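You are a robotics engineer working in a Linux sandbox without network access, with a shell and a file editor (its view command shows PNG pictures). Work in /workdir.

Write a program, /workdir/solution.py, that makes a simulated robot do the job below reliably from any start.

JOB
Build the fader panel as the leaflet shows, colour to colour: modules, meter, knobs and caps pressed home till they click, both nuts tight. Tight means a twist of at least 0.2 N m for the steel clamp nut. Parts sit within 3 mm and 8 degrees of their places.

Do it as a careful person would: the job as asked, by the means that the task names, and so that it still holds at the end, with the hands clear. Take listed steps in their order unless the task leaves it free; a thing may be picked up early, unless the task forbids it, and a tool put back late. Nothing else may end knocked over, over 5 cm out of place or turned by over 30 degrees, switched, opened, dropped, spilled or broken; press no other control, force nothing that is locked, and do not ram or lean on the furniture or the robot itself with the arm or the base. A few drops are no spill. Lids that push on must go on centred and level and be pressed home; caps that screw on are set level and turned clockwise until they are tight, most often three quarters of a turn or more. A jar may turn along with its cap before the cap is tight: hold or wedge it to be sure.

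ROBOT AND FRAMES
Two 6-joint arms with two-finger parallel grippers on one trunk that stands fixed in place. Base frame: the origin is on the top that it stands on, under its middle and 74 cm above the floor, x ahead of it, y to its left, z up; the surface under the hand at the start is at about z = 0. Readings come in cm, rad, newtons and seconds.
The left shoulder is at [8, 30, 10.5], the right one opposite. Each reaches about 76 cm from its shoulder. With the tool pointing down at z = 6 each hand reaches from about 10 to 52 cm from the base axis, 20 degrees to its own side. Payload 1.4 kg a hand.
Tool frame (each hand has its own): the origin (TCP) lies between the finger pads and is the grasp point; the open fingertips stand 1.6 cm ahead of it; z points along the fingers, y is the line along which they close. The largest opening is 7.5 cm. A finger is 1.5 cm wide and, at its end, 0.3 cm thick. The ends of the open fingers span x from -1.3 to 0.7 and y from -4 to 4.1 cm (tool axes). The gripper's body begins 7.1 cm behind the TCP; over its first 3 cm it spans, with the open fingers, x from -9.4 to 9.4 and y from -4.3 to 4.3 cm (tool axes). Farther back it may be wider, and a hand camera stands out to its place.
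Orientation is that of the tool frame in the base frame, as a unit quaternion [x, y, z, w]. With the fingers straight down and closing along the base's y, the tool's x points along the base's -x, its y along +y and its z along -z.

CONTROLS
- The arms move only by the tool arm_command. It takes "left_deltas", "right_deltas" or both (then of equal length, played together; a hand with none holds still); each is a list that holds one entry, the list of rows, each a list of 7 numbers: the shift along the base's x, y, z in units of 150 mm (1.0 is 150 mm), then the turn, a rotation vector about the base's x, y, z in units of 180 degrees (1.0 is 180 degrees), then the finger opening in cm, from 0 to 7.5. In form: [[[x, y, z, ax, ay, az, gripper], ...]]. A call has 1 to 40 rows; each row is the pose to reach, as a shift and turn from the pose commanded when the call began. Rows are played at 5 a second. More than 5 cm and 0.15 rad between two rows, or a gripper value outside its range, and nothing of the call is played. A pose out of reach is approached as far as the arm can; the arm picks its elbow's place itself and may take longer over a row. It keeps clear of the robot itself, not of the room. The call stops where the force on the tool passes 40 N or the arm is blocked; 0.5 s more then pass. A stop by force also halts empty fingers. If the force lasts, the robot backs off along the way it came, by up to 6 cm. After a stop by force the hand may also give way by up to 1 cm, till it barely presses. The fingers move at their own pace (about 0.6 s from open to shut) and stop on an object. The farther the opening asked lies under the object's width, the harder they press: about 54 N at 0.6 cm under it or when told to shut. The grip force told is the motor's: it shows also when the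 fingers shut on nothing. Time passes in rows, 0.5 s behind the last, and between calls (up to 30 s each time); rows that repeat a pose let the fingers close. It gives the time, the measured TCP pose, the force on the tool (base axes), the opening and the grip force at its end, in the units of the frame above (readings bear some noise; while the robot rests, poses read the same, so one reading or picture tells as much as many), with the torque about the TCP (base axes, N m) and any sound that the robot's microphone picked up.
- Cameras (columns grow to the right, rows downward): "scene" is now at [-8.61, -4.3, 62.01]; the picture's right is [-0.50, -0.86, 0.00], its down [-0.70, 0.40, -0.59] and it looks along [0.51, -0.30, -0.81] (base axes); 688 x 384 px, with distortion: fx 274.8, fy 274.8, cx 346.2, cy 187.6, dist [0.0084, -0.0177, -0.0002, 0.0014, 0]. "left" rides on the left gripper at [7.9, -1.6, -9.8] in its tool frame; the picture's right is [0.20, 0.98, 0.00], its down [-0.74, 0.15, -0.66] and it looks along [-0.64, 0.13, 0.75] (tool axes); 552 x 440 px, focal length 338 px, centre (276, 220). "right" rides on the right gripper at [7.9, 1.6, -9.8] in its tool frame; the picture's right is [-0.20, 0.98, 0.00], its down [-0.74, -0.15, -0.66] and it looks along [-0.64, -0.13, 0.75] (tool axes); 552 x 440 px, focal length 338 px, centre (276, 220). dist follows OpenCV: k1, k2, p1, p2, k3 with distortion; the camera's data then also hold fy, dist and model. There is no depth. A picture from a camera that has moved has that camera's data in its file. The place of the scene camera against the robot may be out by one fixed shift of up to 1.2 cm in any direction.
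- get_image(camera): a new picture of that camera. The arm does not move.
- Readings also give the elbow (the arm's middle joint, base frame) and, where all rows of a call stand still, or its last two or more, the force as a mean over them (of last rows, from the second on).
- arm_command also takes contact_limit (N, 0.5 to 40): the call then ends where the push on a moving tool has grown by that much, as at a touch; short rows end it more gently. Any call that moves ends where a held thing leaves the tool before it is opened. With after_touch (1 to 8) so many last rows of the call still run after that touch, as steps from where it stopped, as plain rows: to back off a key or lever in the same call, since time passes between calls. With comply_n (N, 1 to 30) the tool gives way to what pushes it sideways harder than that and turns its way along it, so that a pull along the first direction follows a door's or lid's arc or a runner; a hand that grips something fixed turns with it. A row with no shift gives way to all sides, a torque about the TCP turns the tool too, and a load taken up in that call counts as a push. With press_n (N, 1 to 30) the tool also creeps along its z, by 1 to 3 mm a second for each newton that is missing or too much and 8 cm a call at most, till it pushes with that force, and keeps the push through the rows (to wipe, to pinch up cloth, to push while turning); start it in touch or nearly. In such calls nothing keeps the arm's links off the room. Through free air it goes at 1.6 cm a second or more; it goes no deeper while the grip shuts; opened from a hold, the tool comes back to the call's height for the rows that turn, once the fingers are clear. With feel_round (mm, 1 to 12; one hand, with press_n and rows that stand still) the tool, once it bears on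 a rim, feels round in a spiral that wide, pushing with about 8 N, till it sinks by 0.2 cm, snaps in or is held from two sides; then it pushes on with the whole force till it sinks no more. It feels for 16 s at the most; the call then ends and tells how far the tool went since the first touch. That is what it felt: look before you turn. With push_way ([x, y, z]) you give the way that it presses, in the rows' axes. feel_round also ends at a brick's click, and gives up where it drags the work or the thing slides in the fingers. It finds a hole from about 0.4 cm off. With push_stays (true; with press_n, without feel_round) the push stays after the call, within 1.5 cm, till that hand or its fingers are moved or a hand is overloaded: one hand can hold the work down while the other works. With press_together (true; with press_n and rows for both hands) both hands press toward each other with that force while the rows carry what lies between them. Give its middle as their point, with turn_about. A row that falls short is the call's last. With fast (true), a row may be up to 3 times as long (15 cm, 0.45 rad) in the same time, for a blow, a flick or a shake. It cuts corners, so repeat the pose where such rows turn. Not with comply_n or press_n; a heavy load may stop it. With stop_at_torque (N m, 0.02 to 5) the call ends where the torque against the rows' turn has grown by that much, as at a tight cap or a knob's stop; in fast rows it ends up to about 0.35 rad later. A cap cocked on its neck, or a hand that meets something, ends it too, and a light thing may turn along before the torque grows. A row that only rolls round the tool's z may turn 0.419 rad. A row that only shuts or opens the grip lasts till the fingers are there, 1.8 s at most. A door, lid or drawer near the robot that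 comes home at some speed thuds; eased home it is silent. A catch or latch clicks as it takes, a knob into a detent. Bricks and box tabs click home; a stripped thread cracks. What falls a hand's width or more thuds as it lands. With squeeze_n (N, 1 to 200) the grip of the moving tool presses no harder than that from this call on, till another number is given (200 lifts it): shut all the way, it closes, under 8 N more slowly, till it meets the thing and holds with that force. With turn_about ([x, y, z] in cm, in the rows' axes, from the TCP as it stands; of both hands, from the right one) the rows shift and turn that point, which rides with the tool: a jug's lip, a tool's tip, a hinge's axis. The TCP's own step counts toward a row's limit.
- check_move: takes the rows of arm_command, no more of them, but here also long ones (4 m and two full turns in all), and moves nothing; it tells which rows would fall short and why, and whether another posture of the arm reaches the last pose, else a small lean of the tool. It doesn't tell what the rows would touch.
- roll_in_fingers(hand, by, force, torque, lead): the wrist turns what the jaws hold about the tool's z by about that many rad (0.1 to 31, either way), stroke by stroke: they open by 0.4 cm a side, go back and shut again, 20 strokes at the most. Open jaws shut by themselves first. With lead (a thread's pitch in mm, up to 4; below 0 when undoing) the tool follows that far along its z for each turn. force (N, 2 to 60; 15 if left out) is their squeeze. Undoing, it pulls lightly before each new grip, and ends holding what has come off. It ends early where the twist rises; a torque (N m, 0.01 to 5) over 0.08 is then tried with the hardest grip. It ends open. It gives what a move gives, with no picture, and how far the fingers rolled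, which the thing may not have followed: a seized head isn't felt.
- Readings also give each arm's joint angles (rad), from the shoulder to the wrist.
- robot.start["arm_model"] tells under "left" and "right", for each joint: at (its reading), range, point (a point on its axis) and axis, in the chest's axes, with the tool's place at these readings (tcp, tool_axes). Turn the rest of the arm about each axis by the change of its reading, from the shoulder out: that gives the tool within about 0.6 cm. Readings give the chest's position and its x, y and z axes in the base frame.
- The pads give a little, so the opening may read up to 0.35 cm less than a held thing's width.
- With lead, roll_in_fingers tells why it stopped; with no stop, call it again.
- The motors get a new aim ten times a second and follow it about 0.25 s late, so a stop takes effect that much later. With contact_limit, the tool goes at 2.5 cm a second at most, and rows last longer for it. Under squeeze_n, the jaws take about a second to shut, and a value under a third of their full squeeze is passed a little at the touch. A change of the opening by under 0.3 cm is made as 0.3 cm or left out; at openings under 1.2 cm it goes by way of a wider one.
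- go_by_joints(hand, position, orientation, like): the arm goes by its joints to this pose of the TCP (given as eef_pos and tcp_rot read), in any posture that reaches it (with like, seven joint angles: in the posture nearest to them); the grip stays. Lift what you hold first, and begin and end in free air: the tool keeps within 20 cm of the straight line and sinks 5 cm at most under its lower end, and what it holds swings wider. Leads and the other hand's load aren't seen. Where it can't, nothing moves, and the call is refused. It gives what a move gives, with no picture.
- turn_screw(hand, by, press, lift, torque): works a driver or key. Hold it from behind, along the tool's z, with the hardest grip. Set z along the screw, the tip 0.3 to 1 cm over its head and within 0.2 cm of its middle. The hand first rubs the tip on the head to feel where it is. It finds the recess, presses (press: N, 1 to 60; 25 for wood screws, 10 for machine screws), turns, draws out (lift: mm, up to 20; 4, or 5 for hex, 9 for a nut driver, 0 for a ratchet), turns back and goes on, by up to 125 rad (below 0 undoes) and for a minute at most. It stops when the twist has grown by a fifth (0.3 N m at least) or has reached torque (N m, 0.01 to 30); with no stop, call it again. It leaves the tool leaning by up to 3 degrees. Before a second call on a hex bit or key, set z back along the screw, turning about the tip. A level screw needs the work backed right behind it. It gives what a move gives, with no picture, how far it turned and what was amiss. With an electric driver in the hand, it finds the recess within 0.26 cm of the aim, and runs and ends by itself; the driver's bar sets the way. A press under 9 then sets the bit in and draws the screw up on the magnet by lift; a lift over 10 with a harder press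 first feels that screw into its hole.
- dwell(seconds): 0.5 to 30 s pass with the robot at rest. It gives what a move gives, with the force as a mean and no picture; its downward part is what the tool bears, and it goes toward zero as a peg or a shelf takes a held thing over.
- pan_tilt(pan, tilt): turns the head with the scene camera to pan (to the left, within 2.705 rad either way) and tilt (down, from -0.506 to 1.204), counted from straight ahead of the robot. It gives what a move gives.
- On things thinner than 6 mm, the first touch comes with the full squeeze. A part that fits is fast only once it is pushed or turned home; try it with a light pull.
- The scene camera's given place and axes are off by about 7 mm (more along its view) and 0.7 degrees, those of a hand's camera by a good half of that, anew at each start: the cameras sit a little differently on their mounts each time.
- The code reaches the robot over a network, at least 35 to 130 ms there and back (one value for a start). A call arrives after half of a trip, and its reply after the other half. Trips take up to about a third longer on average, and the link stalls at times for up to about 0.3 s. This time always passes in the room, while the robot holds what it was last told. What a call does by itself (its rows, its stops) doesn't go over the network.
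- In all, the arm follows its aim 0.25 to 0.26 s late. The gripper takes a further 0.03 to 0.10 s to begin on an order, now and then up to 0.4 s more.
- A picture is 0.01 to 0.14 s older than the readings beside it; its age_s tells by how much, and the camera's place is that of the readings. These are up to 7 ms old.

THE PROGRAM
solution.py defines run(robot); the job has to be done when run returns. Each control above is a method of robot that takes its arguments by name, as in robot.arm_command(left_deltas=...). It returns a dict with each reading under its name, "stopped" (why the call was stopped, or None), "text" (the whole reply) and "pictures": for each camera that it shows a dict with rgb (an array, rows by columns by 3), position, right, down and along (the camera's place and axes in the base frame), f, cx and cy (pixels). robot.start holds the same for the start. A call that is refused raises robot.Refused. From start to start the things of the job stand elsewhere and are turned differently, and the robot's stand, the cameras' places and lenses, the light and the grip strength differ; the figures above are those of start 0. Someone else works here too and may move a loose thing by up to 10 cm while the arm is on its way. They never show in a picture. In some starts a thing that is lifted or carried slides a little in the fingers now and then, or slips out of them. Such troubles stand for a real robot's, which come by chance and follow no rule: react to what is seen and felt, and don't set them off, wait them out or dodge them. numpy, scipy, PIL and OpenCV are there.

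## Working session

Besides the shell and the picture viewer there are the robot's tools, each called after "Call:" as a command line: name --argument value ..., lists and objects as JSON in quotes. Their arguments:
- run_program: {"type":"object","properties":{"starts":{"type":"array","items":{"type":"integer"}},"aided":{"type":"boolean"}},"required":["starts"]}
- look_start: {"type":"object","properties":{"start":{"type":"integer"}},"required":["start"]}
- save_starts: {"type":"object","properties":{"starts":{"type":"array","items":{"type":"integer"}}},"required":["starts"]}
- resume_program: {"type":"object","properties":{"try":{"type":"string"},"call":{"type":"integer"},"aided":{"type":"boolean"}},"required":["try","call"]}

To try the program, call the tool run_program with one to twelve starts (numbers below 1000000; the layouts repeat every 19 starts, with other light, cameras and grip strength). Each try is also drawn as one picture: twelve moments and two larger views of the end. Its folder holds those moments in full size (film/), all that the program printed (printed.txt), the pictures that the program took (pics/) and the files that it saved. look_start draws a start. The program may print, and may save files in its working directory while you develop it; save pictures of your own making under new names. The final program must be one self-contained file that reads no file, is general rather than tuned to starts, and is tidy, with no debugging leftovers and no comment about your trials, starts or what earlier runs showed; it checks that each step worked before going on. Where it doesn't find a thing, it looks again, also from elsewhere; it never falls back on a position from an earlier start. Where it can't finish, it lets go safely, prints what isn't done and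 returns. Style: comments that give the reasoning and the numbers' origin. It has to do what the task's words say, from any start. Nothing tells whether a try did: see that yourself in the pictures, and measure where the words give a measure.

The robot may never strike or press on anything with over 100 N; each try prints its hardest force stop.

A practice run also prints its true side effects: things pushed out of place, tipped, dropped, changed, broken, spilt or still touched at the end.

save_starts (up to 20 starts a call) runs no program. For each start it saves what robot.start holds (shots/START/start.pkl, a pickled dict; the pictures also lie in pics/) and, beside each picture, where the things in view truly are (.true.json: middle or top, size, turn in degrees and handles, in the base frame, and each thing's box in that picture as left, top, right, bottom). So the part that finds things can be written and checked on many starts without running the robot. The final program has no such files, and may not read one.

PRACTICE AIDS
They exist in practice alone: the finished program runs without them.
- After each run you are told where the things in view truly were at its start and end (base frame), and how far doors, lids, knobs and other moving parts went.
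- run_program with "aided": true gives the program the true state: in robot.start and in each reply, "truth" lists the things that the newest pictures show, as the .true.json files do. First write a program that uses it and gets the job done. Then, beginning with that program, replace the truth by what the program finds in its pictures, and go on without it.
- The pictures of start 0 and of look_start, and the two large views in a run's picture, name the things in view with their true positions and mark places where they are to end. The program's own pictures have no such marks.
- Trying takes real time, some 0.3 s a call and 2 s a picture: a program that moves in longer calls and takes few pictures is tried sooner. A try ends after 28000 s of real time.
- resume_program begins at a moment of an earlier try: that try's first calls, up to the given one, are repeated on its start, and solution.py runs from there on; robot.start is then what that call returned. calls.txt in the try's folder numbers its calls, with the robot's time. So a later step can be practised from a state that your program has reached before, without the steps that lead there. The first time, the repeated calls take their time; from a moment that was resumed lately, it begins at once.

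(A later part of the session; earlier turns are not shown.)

View /workdir/view/a.png

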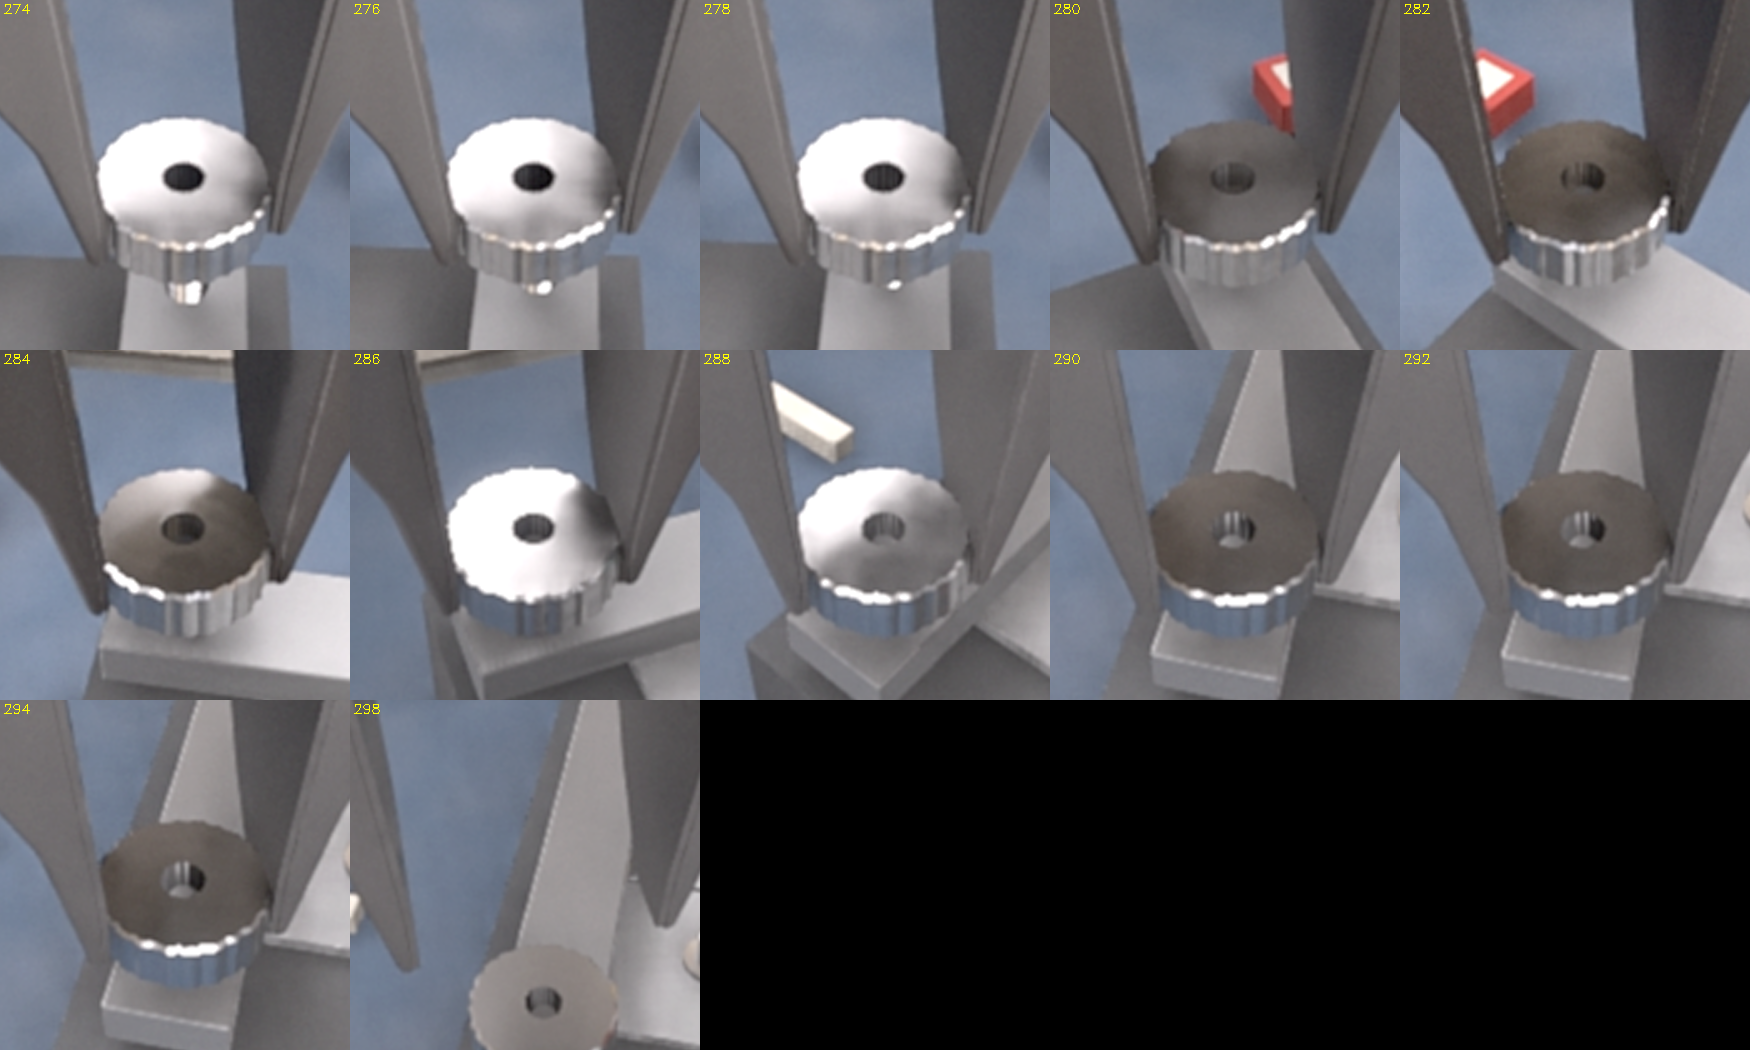

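```bash
cd /workdir; wc -l src/*.py dev/*.py; ls runs
```

```text
left arm: J1,J6 sign -1 (heading=-q1); right arm +1: use chain.sign
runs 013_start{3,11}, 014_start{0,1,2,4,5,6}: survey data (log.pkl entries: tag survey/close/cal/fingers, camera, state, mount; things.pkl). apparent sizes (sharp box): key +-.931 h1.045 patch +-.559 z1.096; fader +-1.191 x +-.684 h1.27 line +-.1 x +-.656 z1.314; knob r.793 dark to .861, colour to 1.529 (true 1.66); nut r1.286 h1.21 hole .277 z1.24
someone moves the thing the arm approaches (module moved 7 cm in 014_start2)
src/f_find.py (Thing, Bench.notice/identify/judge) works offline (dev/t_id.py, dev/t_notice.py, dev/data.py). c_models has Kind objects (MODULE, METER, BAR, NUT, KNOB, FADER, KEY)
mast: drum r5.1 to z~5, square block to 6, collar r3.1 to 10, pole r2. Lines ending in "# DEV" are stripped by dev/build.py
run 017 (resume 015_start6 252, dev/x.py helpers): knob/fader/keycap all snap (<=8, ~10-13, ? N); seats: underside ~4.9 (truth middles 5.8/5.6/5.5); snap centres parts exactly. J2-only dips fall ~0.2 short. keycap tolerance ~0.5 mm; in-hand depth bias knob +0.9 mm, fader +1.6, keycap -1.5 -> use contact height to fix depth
   105 src/a_geometry.py
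   384 src/b_vision.py
   217 src/c_models.py
   344 src/d_arm.py
   147 src/e_space.py
   428 src/f_find.py
   219 src/g_grasp.py
   331 src/h_look.py
   195 src/i_job.py
    28 dev/armfit.py
    27 dev/armfit2.py
    43 dev/ba0.py
    38 dev/ba_b.py
    45 dev/ba_c.py
    32 dev/ba_f.py
    57 dev/ba_m.py
    27 dev/ba_n.py
    32 dev/ba_p.py
    30 dev/ba_s.py
    43 dev/base.py
    16 dev/crops.py
    11 dev/data.py
    61 dev/drive.py
    82 dev/exp.py
    11 dev/fkres.py
    30 dev/kin.py
    66 dev/kin2.py
    18 dev/m1.py
    15 dev/mont.py
    13 dev/show.py
    10 dev/step.py
    19 dev/step2.py
    82 dev/survey_exp.py
     9 dev/t_console.py
    32 dev/t_id.py
    19 dev/t_notice.py
    24 dev/t_plan.py
    52 dev/tools.py
    18 dev/top.py
    18 dev/tri.py
    25 dev/tri2.py
    35 dev/v.py
    12 dev/vb.py
    34 dev/x.py
    22 dev/x1.py
    21 dev/x2.py
    13 dev/zoom.py
    14 dev/zoomt.py
  3554 total
002_start1
003_start0
004_start2
005_start0
005_start10
005_start11
005_start5
006_start13
006_start17
006_start6
007_start0
007_start5
008_start0
008_start5
009_start0
009_start5
010_start0
010_start2
011_start0
012_start11
012_start3
013_start11
013_start3
014_start0
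014_start1
014_start2
014_start4
014_start5
014_start6
015_start1
015_start6
016_start6
017_start6
018_start6
019_start6
020_start6
```

```bash
cd /workdir; cat src/a_geometry.py src/b_vision.py
```

```text
import functools
import itertools
import time

import cv2
import numpy as np
from scipy.spatial import ConvexHull
from scipy.spatial.transform import Rotation

# ---------------------------------------------------------------------------
# Poses are 4 x 4 matrices; lengths are in cm, angles in rad.
# ---------------------------------------------------------------------------

DEG = np.pi / 180
EX, EY, EZ = np.eye(3)


def unit(v):
    v = np.asarray(v, float)
    return v / np.maximum(np.linalg.norm(v, axis=-1, keepdims=True), 1e-12)


def rotation(vector):
    return cv2.Rodrigues(np.asarray(vector, float).reshape(3, 1))[0]


def rotation_vector(R):
    return Rotation.from_matrix(R).as_rotvec()


def pose(position=(0, 0, 0), R=np.eye(3)):
    """One pose, or an array of them."""
    T = np.zeros(np.broadcast_shapes(np.shape(position)[:-1], R.shape[:-2]) + (4, 4))
    T[..., :3, :3], T[..., :3, 3], T[..., 3, 3] = R, position, 1
    return T


def flat_pose(x, y, z, yaw=0.0):
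    return pose((x, y, z), rotation(yaw * EZ))


def turn(vector):
    return pose(R=rotation(vector))


def inverse(T):
    return pose(-T[:3, :3].T @ T[:3, 3], T[:3, :3].T)


def apply(T, points):
    return np.asarray(points, float) @ T[:3, :3].T + T[:3, 3]


def shifted(T, by):
    """T moved by a vector of the outer frame."""
    return pose(by) @ T


def small_pose(six):
    """The pose of a shift and a rotation vector."""
    return pose(six[:3], rotation(six[3:]))


def six_of(T):
    return np.r_[T[:3, 3], rotation_vector(T[:3, :3])]


def gap(A, B):
    """Shift and turn, in the outer frame's axes, that bring pose A to pose B."""
    return np.r_[B[:3, 3] - A[:3, 3], rotation_vector(B[:3, :3] @ A[:3, :3].T)]


def nudged(T, six):
    """The converse of gap()."""
    return pose(T[:3, 3] + six[:3], rotation(six[3:]) @ T[:3, :3])


def yaw_of(T):
    return np.arctan2(T[1, 0] - T[0, 1], T[0, 0] + T[1, 1])


def wrap(angle):
    return (angle + np.pi) % (2 * np.pi) - np.pi


def angle_between(a, b):
    return np.arccos(np.clip(unit(a) @ unit(b), -1, 1))


def adjoint(T):
    """Carries small motions (shift, turn) from the axes of T into the outer frame."""
    A = np.zeros((6, 6))
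    A[:3, :3] = A[3:, 3:] = T[:3, :3]
    A[:3, 3:] = np.cross(T[:3, 3], T[:3, :3].T).T
    return A


def spread(frame, shift, twist):
    """Covariance of a pose that is uncertain along and about the axes of frame."""
    S = adjoint(frame) * np.r_[np.broadcast_to(shift, 3), np.broadcast_to(twist, 3)]
    return S @ S.T


def carried(T, covariance):
    return adjoint(T) @ covariance @ adjoint(T).T
from a_geometry import *

# ---------------------------------------------------------------------------
# Edge models, and fitting them to a picture.
# ---------------------------------------------------------------------------

# Across an edge, towards a face of such a colour, this mix of R, G and B grows.
# The mix for blue is nought for the duller blue of the mat.
KEYS = {None: (0, 0, 0), "light": (1, 1, 1), "dark": (-1, -1, -1),
        "red": (1, -0.6, -0.4), "yellow": (0.6, 0.4, -1), "green": (-0.6, 1, -0.4),
        "blue": (-0.2, -1, 0.9)}


class Solid:
    """A convex body, which hides what is behind it and is in the fingers' way."""

    def __init__(self, corners, planes=None):
        self.corners = np.asarray(corners, float)
        if planes is None:
            planes = np.unique(ConvexHull(self.corners).equations.round(5), axis=0)
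        self.planes = planes

    def moved(self, T):
        return Solid(apply(T, self.corners), self.planes @ inverse(T))

    def clearance(self, points):
        """A lower bound of the points' distance from the body; below 0 inside it."""
        return (points @ self.planes[:, :3].T + self.planes[:, 3]).max(axis=-1)


def box_solid(low, high):
    planes = np.c_[np.r_[np.eye(3), -np.eye(3)], np.r_[-np.asarray(high, float), low]]
    return Solid(list(itertools.product(*zip(low, high))), planes)


class Shape:
    """Points along the edges of a rigid thing, its solids, and its paint: (corners, colour).

    Each point has its edge's direction, the normals of the two faces that meet
    there, a radius (a rounded edge is seen that far out from the point), the way
    into the first face, and colour keys for when the edge is an outline or a crease.
    """

    FIELDS = ("point", "along", "face1", "face2", "inward", "radius", "outline_key",
              "crease_key", "weight")
    VECTORS = ("along", "face1", "face2", "inward")

    def __init__(self, step=0.4):
        self.step = step
        self.solids, self.paint = [], []
        for name in self.FIELDS:
            setattr(self, name, np.zeros(0 if name in ("radius", "weight") else (0, 3)))

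    def add(self, point, along, face1, face2, inward, radius=0.0, outline=None, crease=None,
            weight=1.0):
        n = len(point)
        # The points of one edge share their errors, so a long edge counts less per point.
        values = (point, along, face1, face2, inward, radius, KEYS[outline], KEYS[crease],
                  weight / np.sqrt(n))
        for name, value in zip(self.FIELDS, values):
            old = getattr(self, name)
            setattr(self, name, np.concatenate([old, np.broadcast_to(value, (n,) + old.shape[1:])]))

    def line(self, a, b, face1, face2, inward=None, **style):
        a, b = np.asarray(a, float), np.asarray(b, float)
        n = max(2, int(np.linalg.norm(b - a) / self.step + 0.437))
        share = (np.arange(n) + 1.0) / (n + 1)
        inward = -np.asarray(face2, float) if inward is None else inward
        self.add(a + share[:, None] * (b - a), unit(b - a), face1, face2, inward, **style)

    def rectangle(self, x0, x1, y0, y1, z):
        """The sides of a level rectangle, each with its outward normal."""
        return [((x0, y0, z), (x0, y1, z), -EX), ((x1, y0, z), (x1, y1, z), EX),
                ((x0, y0, z), (x1, y0, z), -EY), ((x0, y1, z), (x1, y1, z), EY)]

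    def box(self, x0, x1, y0, y1, z0, z1, colour=None, crease=None, round_by=0.0, edges="tsb",
            weight=1.0):
        """A block; edges tells which count: top, sides (the upright ones), bottom."""
        self.solids.append(box_solid((x0, y0, z0), (x1, y1, z1)))
        self.paint.append((self.solids[-1].corners, colour))
        r = round_by
        x0, x1, y0, y1 = x0 + r, x1 - r, y0 + r, y1 - r
        style = dict(radius=r, outline=colour, weight=weight)
        for letter, z, up in (("t", z1 - r, EZ), ("b", z0 + r, -EZ)):
            if letter in edges:
                for a, b, out in self.rectangle(x0, x1, y0, y1, z):
                    self.line(a, b, up, out, crease=crease if letter == "t" else None, **style)
        if "s" in edges:
            for (x, nx), (y, ny) in itertools.product(((x0, -EX), (x1, EX)), ((y0, -EY), (y1, EY))):
                self.line((x, y, z0 + r), (x, y, z1 - r), nx, ny, **style)

    def patch(self, x0, x1, y0, y1, z, colour, up=EZ, weight=1.0):
        """A rectangle printed on a level face."""
        self.paint.append((np.array(list(itertools.product((x0, x1), (y0, y1), (z,)))), colour))
        for a, b, out in self.rectangle(x0, x1, y0, y1, z):
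            self.line(a, b, up, up, inward=-out, crease=colour, weight=weight)

    def pocket(self, x0, x1, y0, y1, z):
        """The rim of a recess, whose walls are darker than the face round it."""
        for a, b, out in self.rectangle(x0, x1, y0, y1, z):
            self.line(a, b, EZ, -out, outline="light", crease="light")

    def round_points(self, x, y, z, radius):
        n = max(12, 4 * int(2 * np.pi * radius / self.step / 4 + 0.437))
        angle = np.arange(n) * 2 * np.pi / n
        out = np.c_[np.cos(angle), np.sin(angle), np.zeros(n)]
        return (x, y, z) + radius * out, np.cross(EZ, out), out

    def ring(self, x, y, z, radius, up=EZ, weight=1.0, **style):
        """The rim of a round end."""
        point, along, out = self.round_points(x, y, z, radius)
        self.add(point, along, up, out, -out, weight=2 * weight, **style)

    def disc(self, x, y, z, radius, colour, up=EZ, weight=1.0):
        """A round mark or hole on a level face."""
        point, along, out = self.round_points(x, y, z, radius)
        self.add(point, along, up, up, -out, crease=colour, weight=2 * weight)

    def shaft(self, x, y, z0, z1, radius, colour=None, weight=1.0):
        """The side of a cylinder, which is seen as two outlines."""
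        for side in (1, -1):
            self.line((x, y, z0), (x, y, z1), np.zeros(3), np.zeros(3), radius=side * radius,
                      outline=colour, weight=weight)
        angle = np.arange(12) * np.pi / 6
        self.solids.append(Solid([(x + radius * np.cos(a), y + radius * np.sin(a), z)
                                  for a in angle for z in (z0, z1)]))
        self.paint.append((self.solids[-1].corners, colour))

    def moved(self, T):
        out = Shape(self.step)
        for name in self.FIELDS:
            value = getattr(self, name)
            setattr(out, name, value @ T[:3, :3].T if name in self.VECTORS else value)
        out.point = apply(T, self.point)
        out.solids = [solid.moved(T) for solid in self.solids]
        out.paint = [(apply(T, corners), colour) for corners, colour in self.paint]
        return out

    @classmethod
    def joined(cls, shapes):
        out = cls()
        for name in cls.FIELDS:
            setattr(out, name, np.concatenate([getattr(s, name) for s in shapes]))
        out.solids = [solid for s in shapes for solid in s.solids]
        out.paint = [coat for s in shapes for coat in s.paint]
        return out


def hidden(points, solids, grow):
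    """Which points (camera frame) lie behind one of the solids, each grown by grow."""
    if not solids or not len(points):
        return np.zeros(len(points), bool)
    planes = np.concatenate([s.planes for s in solids]).astype(np.float32)
    first = np.cumsum([0] + [len(s.planes) for s in solids[:-1]])
    rate = planes[:, :3] @ points.T.astype(np.float32)
    rate[np.abs(rate) < 1e-6] = 1e-6
    share = (grow - planes[:, 3:]) / rate
    enter = np.maximum.reduceat(np.where(rate < 0, share, 0), first)
    leave = np.minimum.reduceat(np.where(rate > 0, share, 1), first)
    return (enter < leave).any(axis=0)


class Picture:
    """An image with its lens. blockers are solids in the camera's frame, such as the fingers."""

    def __init__(self, data, name="scene"):
        self.name, self.rgb = name, np.asarray(data["rgb"], np.uint8)
        self.height, self.width = self.rgb.shape[:2]
        self.focal = np.array([data["f"], data.get("fy", data["f"])], float)
        self.centre = np.array([data["cx"], data["cy"]]) - 0.5
        self.dist = np.asarray(data["dist"], float) if "dist" in data else None
        axes = np.c_[data["right"], data["down"], data["along"]]
        self.given = pose(data["position"], Rotation.from_matrix(axes).as_matrix())
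        self.camera = self.given
        self.blockers = []
        grey = self.soft.mean(axis=2)
        self.grain = max(0.15, 1.5 * float(np.median(np.abs(np.diff(grey, axis=1)))))

    @property
    @functools.lru_cache(maxsize=3)
    def soft(self):
        return cv2.GaussianBlur(self.rgb.astype(np.float32), (0, 0), 0.7)

    @property
    @functools.lru_cache(maxsize=1)
    def edge_field(self):
        """Strength and direction of the edges, as the cosine and sine of twice their normal's angle."""
        dx, dy = (cv2.Sobel(self.soft, cv2.CV_32F, *order, scale=0.25) for order in ((1, 0), (0, 1)))
        xx, xy, yy = (dx * dx).sum(2), (dx * dy).sum(2), (dy * dy).sum(2)
        clear = 4 * (2.5 * self.grain + 0.025 * self.soft.mean(axis=2)) ** 2
        return cv2.GaussianBlur(np.dstack([xx - yy, 2 * xy]) / (xx + yy + clear)[..., None], (0, 0), 1.3)

    def project(self, points):
        xy = points[..., :2] / np.maximum(points[..., 2:], 0.5)
        if self.dist is not None:
            k1, k2, p1, p2, k3 = self.dist
            x, y = xy[..., 0], xy[..., 1]
            r2 = np.minimum(x * x + y * y, 3.0)
            bulge = 1 + r2 * (k1 + r2 * (k2 + r2 * k3))
            xy = np.stack([x * bulge + 2 * p1 * x * y + p2 * (r2 + 2 * x * x),
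                           y * bulge + p1 * (r2 + 2 * y * y) + 2 * p2 * x * y], axis=-1)
        return xy * self.focal + self.centre

    def pixel(self, points):
        """Where points of the base frame appear."""
        return self.project(apply(inverse(self.camera), points))

    def on_level(self, pixel, z):
        """The points at height z (base frame) that pixels show."""
        xy = (np.asarray(pixel, float) - self.centre) / self.focal
        if self.dist is not None:
            xy = cv2.undistortPoints(xy.reshape(-1, 1, 2), np.eye(3), self.dist).reshape(xy.shape)
        ray = xy @ self.camera[:3, :2].T + self.camera[:3, 2]
        return self.camera[:3, 3] + ray * (np.asarray(z)[..., None] - self.camera[2, 3]) / np.minimum(ray[..., 2:], -1e-3)

    def inside(self, uv, border=3):
        return ((uv >= border) & (uv <= (self.width - 1 - border, self.height - 1 - border))).all(-1)

    def shows(self, points, solids=(), grow=0.1):
        """Which points (base frame) are in view, hidden neither by blockers nor by these solids."""
        back = inverse(self.camera)
        local = apply(back, points)
        seen = (local[:, 2] > 2) & self.inside(self.project(local))
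        seen[seen] = ~hidden(local[seen], self.blockers + [s.moved(back) for s in solids], grow)
        return seen

    def sample(self, uv, image=None):
        """Colours, or the values of another image, at an array (n, m, 2) of places."""
        image = self.soft if image is None else image
        return cv2.remap(image, uv.astype(np.float32), None, cv2.INTER_LINEAR,
                         borderMode=cv2.BORDER_REPLICATE)


class Edges:
    """The edge points of a shape that a picture shows when the shape is at T (camera frame)."""

    def __init__(self, picture, shape, T, blockers=(), anywhere=False):
        R = T[:3, :3].T
        point, along = apply(T, shape.point), shape.along @ R
        face1, face2, inward = shape.face1 @ R, shape.face2 @ R, shape.inward @ R
        sight = unit(point)
        seen1, seen2 = -(face1 * sight).sum(1), -(face2 * sight).sum(1)
        across = unit(np.cross(along, sight))
        curved = ~shape.face1.any(axis=1)
        outline = curved | (seen1 * seen2 < 0)
        away = np.where(curved, np.sign(shape.radius), np.sign(((face1 + face2) * across).sum(1)))
        point = point + across * (away * np.abs(shape.radius) * outline)[:, None]
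        inward = np.where(outline[:, None], -across * away[:, None], inward)
        # A face seen edge-on brings two edges too close together to tell apart.
        keep = curved | (np.maximum(seen1, seen2) > 0.15)
        keep &= outline | ((shape.radius == 0) & (np.minimum(seen1, seen2) > 0.12))
        keep &= (point[:, 2] > 2) & (np.abs((along * sight).sum(1)) < 0.97)
        if not anywhere:
            keep &= picture.inside(picture.project(point))
        index = np.flatnonzero(keep)
        near = point[index] - 0.05 * sight[index]
        covered = hidden(near, [s.moved(T) for s in shape.solids], -0.02)
        covered |= hidden(near - 0.25 * sight[index], list(blockers), 0.08)
        covered |= hidden(point[index], picture.blockers, 0.09)
        self.index = index = index[~covered]
        self.point, self.weight, self.outline = point[index], shape.weight[index], outline[index]
        self.uv = picture.project(self.point)
        self.tangent = unit(picture.project(self.point + 0.01 * along[index]) - self.uv)
        normal = self.tangent[:, ::-1] * (1, -1)
        into = picture.project(self.point + 0.01 * inward[index]) - self.uv
        self.normal = normal * np.where((normal * into).sum(1) < 0, -1, 1)[:, None]
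        self.key = unit(np.where(self.outline[:, None], shape.outline_key[index],
                                 shape.crease_key[index]))
        # How far each point moves across its edge, in pixels, for a small motion of the shape.
        depth = self.point[:, 2:]
        scaled = self.normal * picture.focal
        pull = np.c_[scaled, -(scaled * self.point[:, :2] / depth).sum(1)] / depth
        self.motion = np.c_[pull, np.cross(self.point, pull)]

    def __len__(self):
        return len(self.index)

    def profiles(self, picture, reach):
        """Edge strength (0 to 1) and raw contrast at half-pixel steps across each edge."""
        steps = np.arange(-2 * reach - 1, 2 * reach + 2) * 0.5
        places = self.uv[:, None] + steps[None, :, None] * self.normal[:, None]
        colour = sum(picture.sample(places + k * self.tangent[:, None]) for k in (-1.5, 0, 1.5)) / 3
        change = colour[:, 2:] - colour[:, :-2]
        contrast = np.linalg.norm(change, axis=2)
        keyed = np.einsum("nsc,nc->ns", change, self.key)
        contrast[(keyed < 0.1 * contrast) & self.key.any(axis=1)[:, None]] = 0
        contrast[~picture.inside(places[:, 1:-1], 1)] = 0
        # What counts as a clear edge scales with the grain and with the brightness there.
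        clear = 2.5 * picture.grain + 0.025 * colour[:, 1:-1].mean(axis=2)
        return steps[1:-1], contrast ** 2 / (contrast ** 2 + 2 * clear ** 2), contrast

    def match(self, picture, doubt):
        """Offset of the likeliest edge from each point, and its strength."""
        doubt = np.broadcast_to(doubt, len(self))
        steps, strength, contrast = self.profiles(picture, int(min(12, 2 + 2.5 * doubt.max())))
        peak = np.zeros_like(contrast, bool)
        peak[:, 1:-1] = (contrast[:, 1:-1] > contrast[:, :-2]) & (contrast[:, 1:-1] >= contrast[:, 2:])
        merit = peak * strength * contrast ** 0.5 * np.exp(-0.5 * (steps / doubt[:, None]) ** 2)
        best = np.clip(merit.argmax(axis=1), 1, len(steps) - 2)
        row = np.arange(len(self))
        a, b, c = (contrast[row, best + k] for k in (-1, 0, 1))
        offset = steps[best] + np.clip(0.25 * (c - a) / np.maximum(2 * b - a - c, 1e-6), -0.25, 0.25)
        return offset, strength[row, best] * peak[row, best]


def root(covariance):
    values, vectors = np.linalg.eigh(covariance)
    return vectors * np.sqrt(np.maximum(values, 1e-14))


class Fit:
    """A shape's pose T in the camera's frame, from its edges and a prior (T0, covariance).

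    support is the share of the visible edge points that found an edge where the fit
    puts them, count their number; information tells what the picture alone fixes.
    """

    NOISE = 0.35  # px: error of one whole edge

    def __init__(self, picture, shape, T0, covariance, blockers=(), start=None, search=True):
        self.T, self.covariance = T0 if start is None else start, covariance
        self.support, self.count, self.information = 0.0, 0, np.zeros((6, 6))
        S = root(covariance)
        z = np.zeros(6) if start is None else np.linalg.solve(S, six_of(start @ inverse(T0)))
        doubts = (1.5, 1.0, 0.8, 0.8) if search else (2.5, 1.5, 1.0, 0.8, 0.8)
        for round_ in range(2 * search + len(doubts)):
            edges = Edges(picture, shape, self.T, blockers)
            if len(edges) < 6:
                return
            J = edges.motion @ S
            if round_ < 2 * search:
                step = self.search(picture, edges, J, z, 1.0 if round_ == 0 else 0.4)
            else:
                doubt = doubts[round_ - 2 * search]
                offset, strength = edges.match(picture, doubt)
                step = np.zeros(6)
                for _ in range(4):
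                    miss = (offset - J @ step) / (0.7 * doubt)
                    w = edges.weight * strength / (1 + miss ** 2) ** 2 / self.NOISE ** 2
                    H = J.T @ (w[:, None] * J) + np.eye(6)
                    step = np.linalg.solve(H, J.T @ (w * offset) - z)
            z = z + step
            self.T = small_pose(S @ step) @ self.T
        self.covariance = S @ np.linalg.solve(H, S.T)
        self.information = edges.motion.T @ (w[:, None] * edges.motion)
        self.strain = float(np.linalg.norm(z))
        self.edges, self.found = edges, strength * (np.abs(offset - J @ step) < 1.0)
        self.count = len(edges)
        self.support = float(np.average(self.found, weights=edges.weight))

    @staticmethod
    def search(picture, edges, J, z, width):
        """The step that puts most points on edges: a random search that narrows down."""
        pick = np.unique(np.linspace(0, len(edges) - 1, 400).astype(int))
        size = width * np.linalg.norm(J, axis=1)
        reach = int(np.clip(3 * np.percentile(size, 80) + 2, 3, 45))
        strength = edges.profiles(picture, reach)[1][pick]
        J, weight, row = J[pick], edges.weight[pick] * len(edges) / len(pick), np.arange(len(pick))
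        random = np.random.default_rng(0)
        best, steps = np.zeros((1, 6)), random.normal(size=(1500, 6)) * width
        # Directions in which the points move much are narrowed first.
        gain, axes = np.linalg.eigh(J.T @ J / len(J))
        for blur in np.geomspace(max(0.8, reach / 7), 0.6, 5):
            table = cv2.GaussianBlur(strength, (2 * int(5 * blur) + 1, 1), 2 * blur, sigmaY=0.1,
                                     borderType=cv2.BORDER_CONSTANT) * np.sqrt(max(1, blur))
            steps = np.r_[best, steps]
            at = np.clip(np.rint(2 * (steps @ J.T + reach)).astype(int), 0, 4 * reach)
            score = table[row, at] @ weight - 0.25 * ((steps + z) ** 2).sum(1)
            best = steps[np.argsort(-score)[:12]]
            jitter = np.minimum(0.5 * width, 0.6 * blur / np.sqrt(gain + 1e-9))
            steps = np.repeat(best, 50, axis=0) + (random.normal(size=(600, 6)) * jitter) @ axes.T
        return best[0]


def best_fit(picture, shape, T0, covariance, blockers=(), tries=6, enough=0.7):
    """Fit() from several starts, for a prior so wide that it may lock on the wrong edges."""
    random, S = np.random.default_rng(1), root(covariance)
    best = Fit(picture, shape, T0, covariance, blockers)
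    for _ in range(tries - 1):
        if best.support >= enough:
            break
        fit = Fit(picture, shape, T0, covariance, blockers, start=small_pose(S @ random.normal(size=6)) @ T0)
        best = max(best, fit, key=lambda f: f.support * min(f.count, 60))
    return best
```

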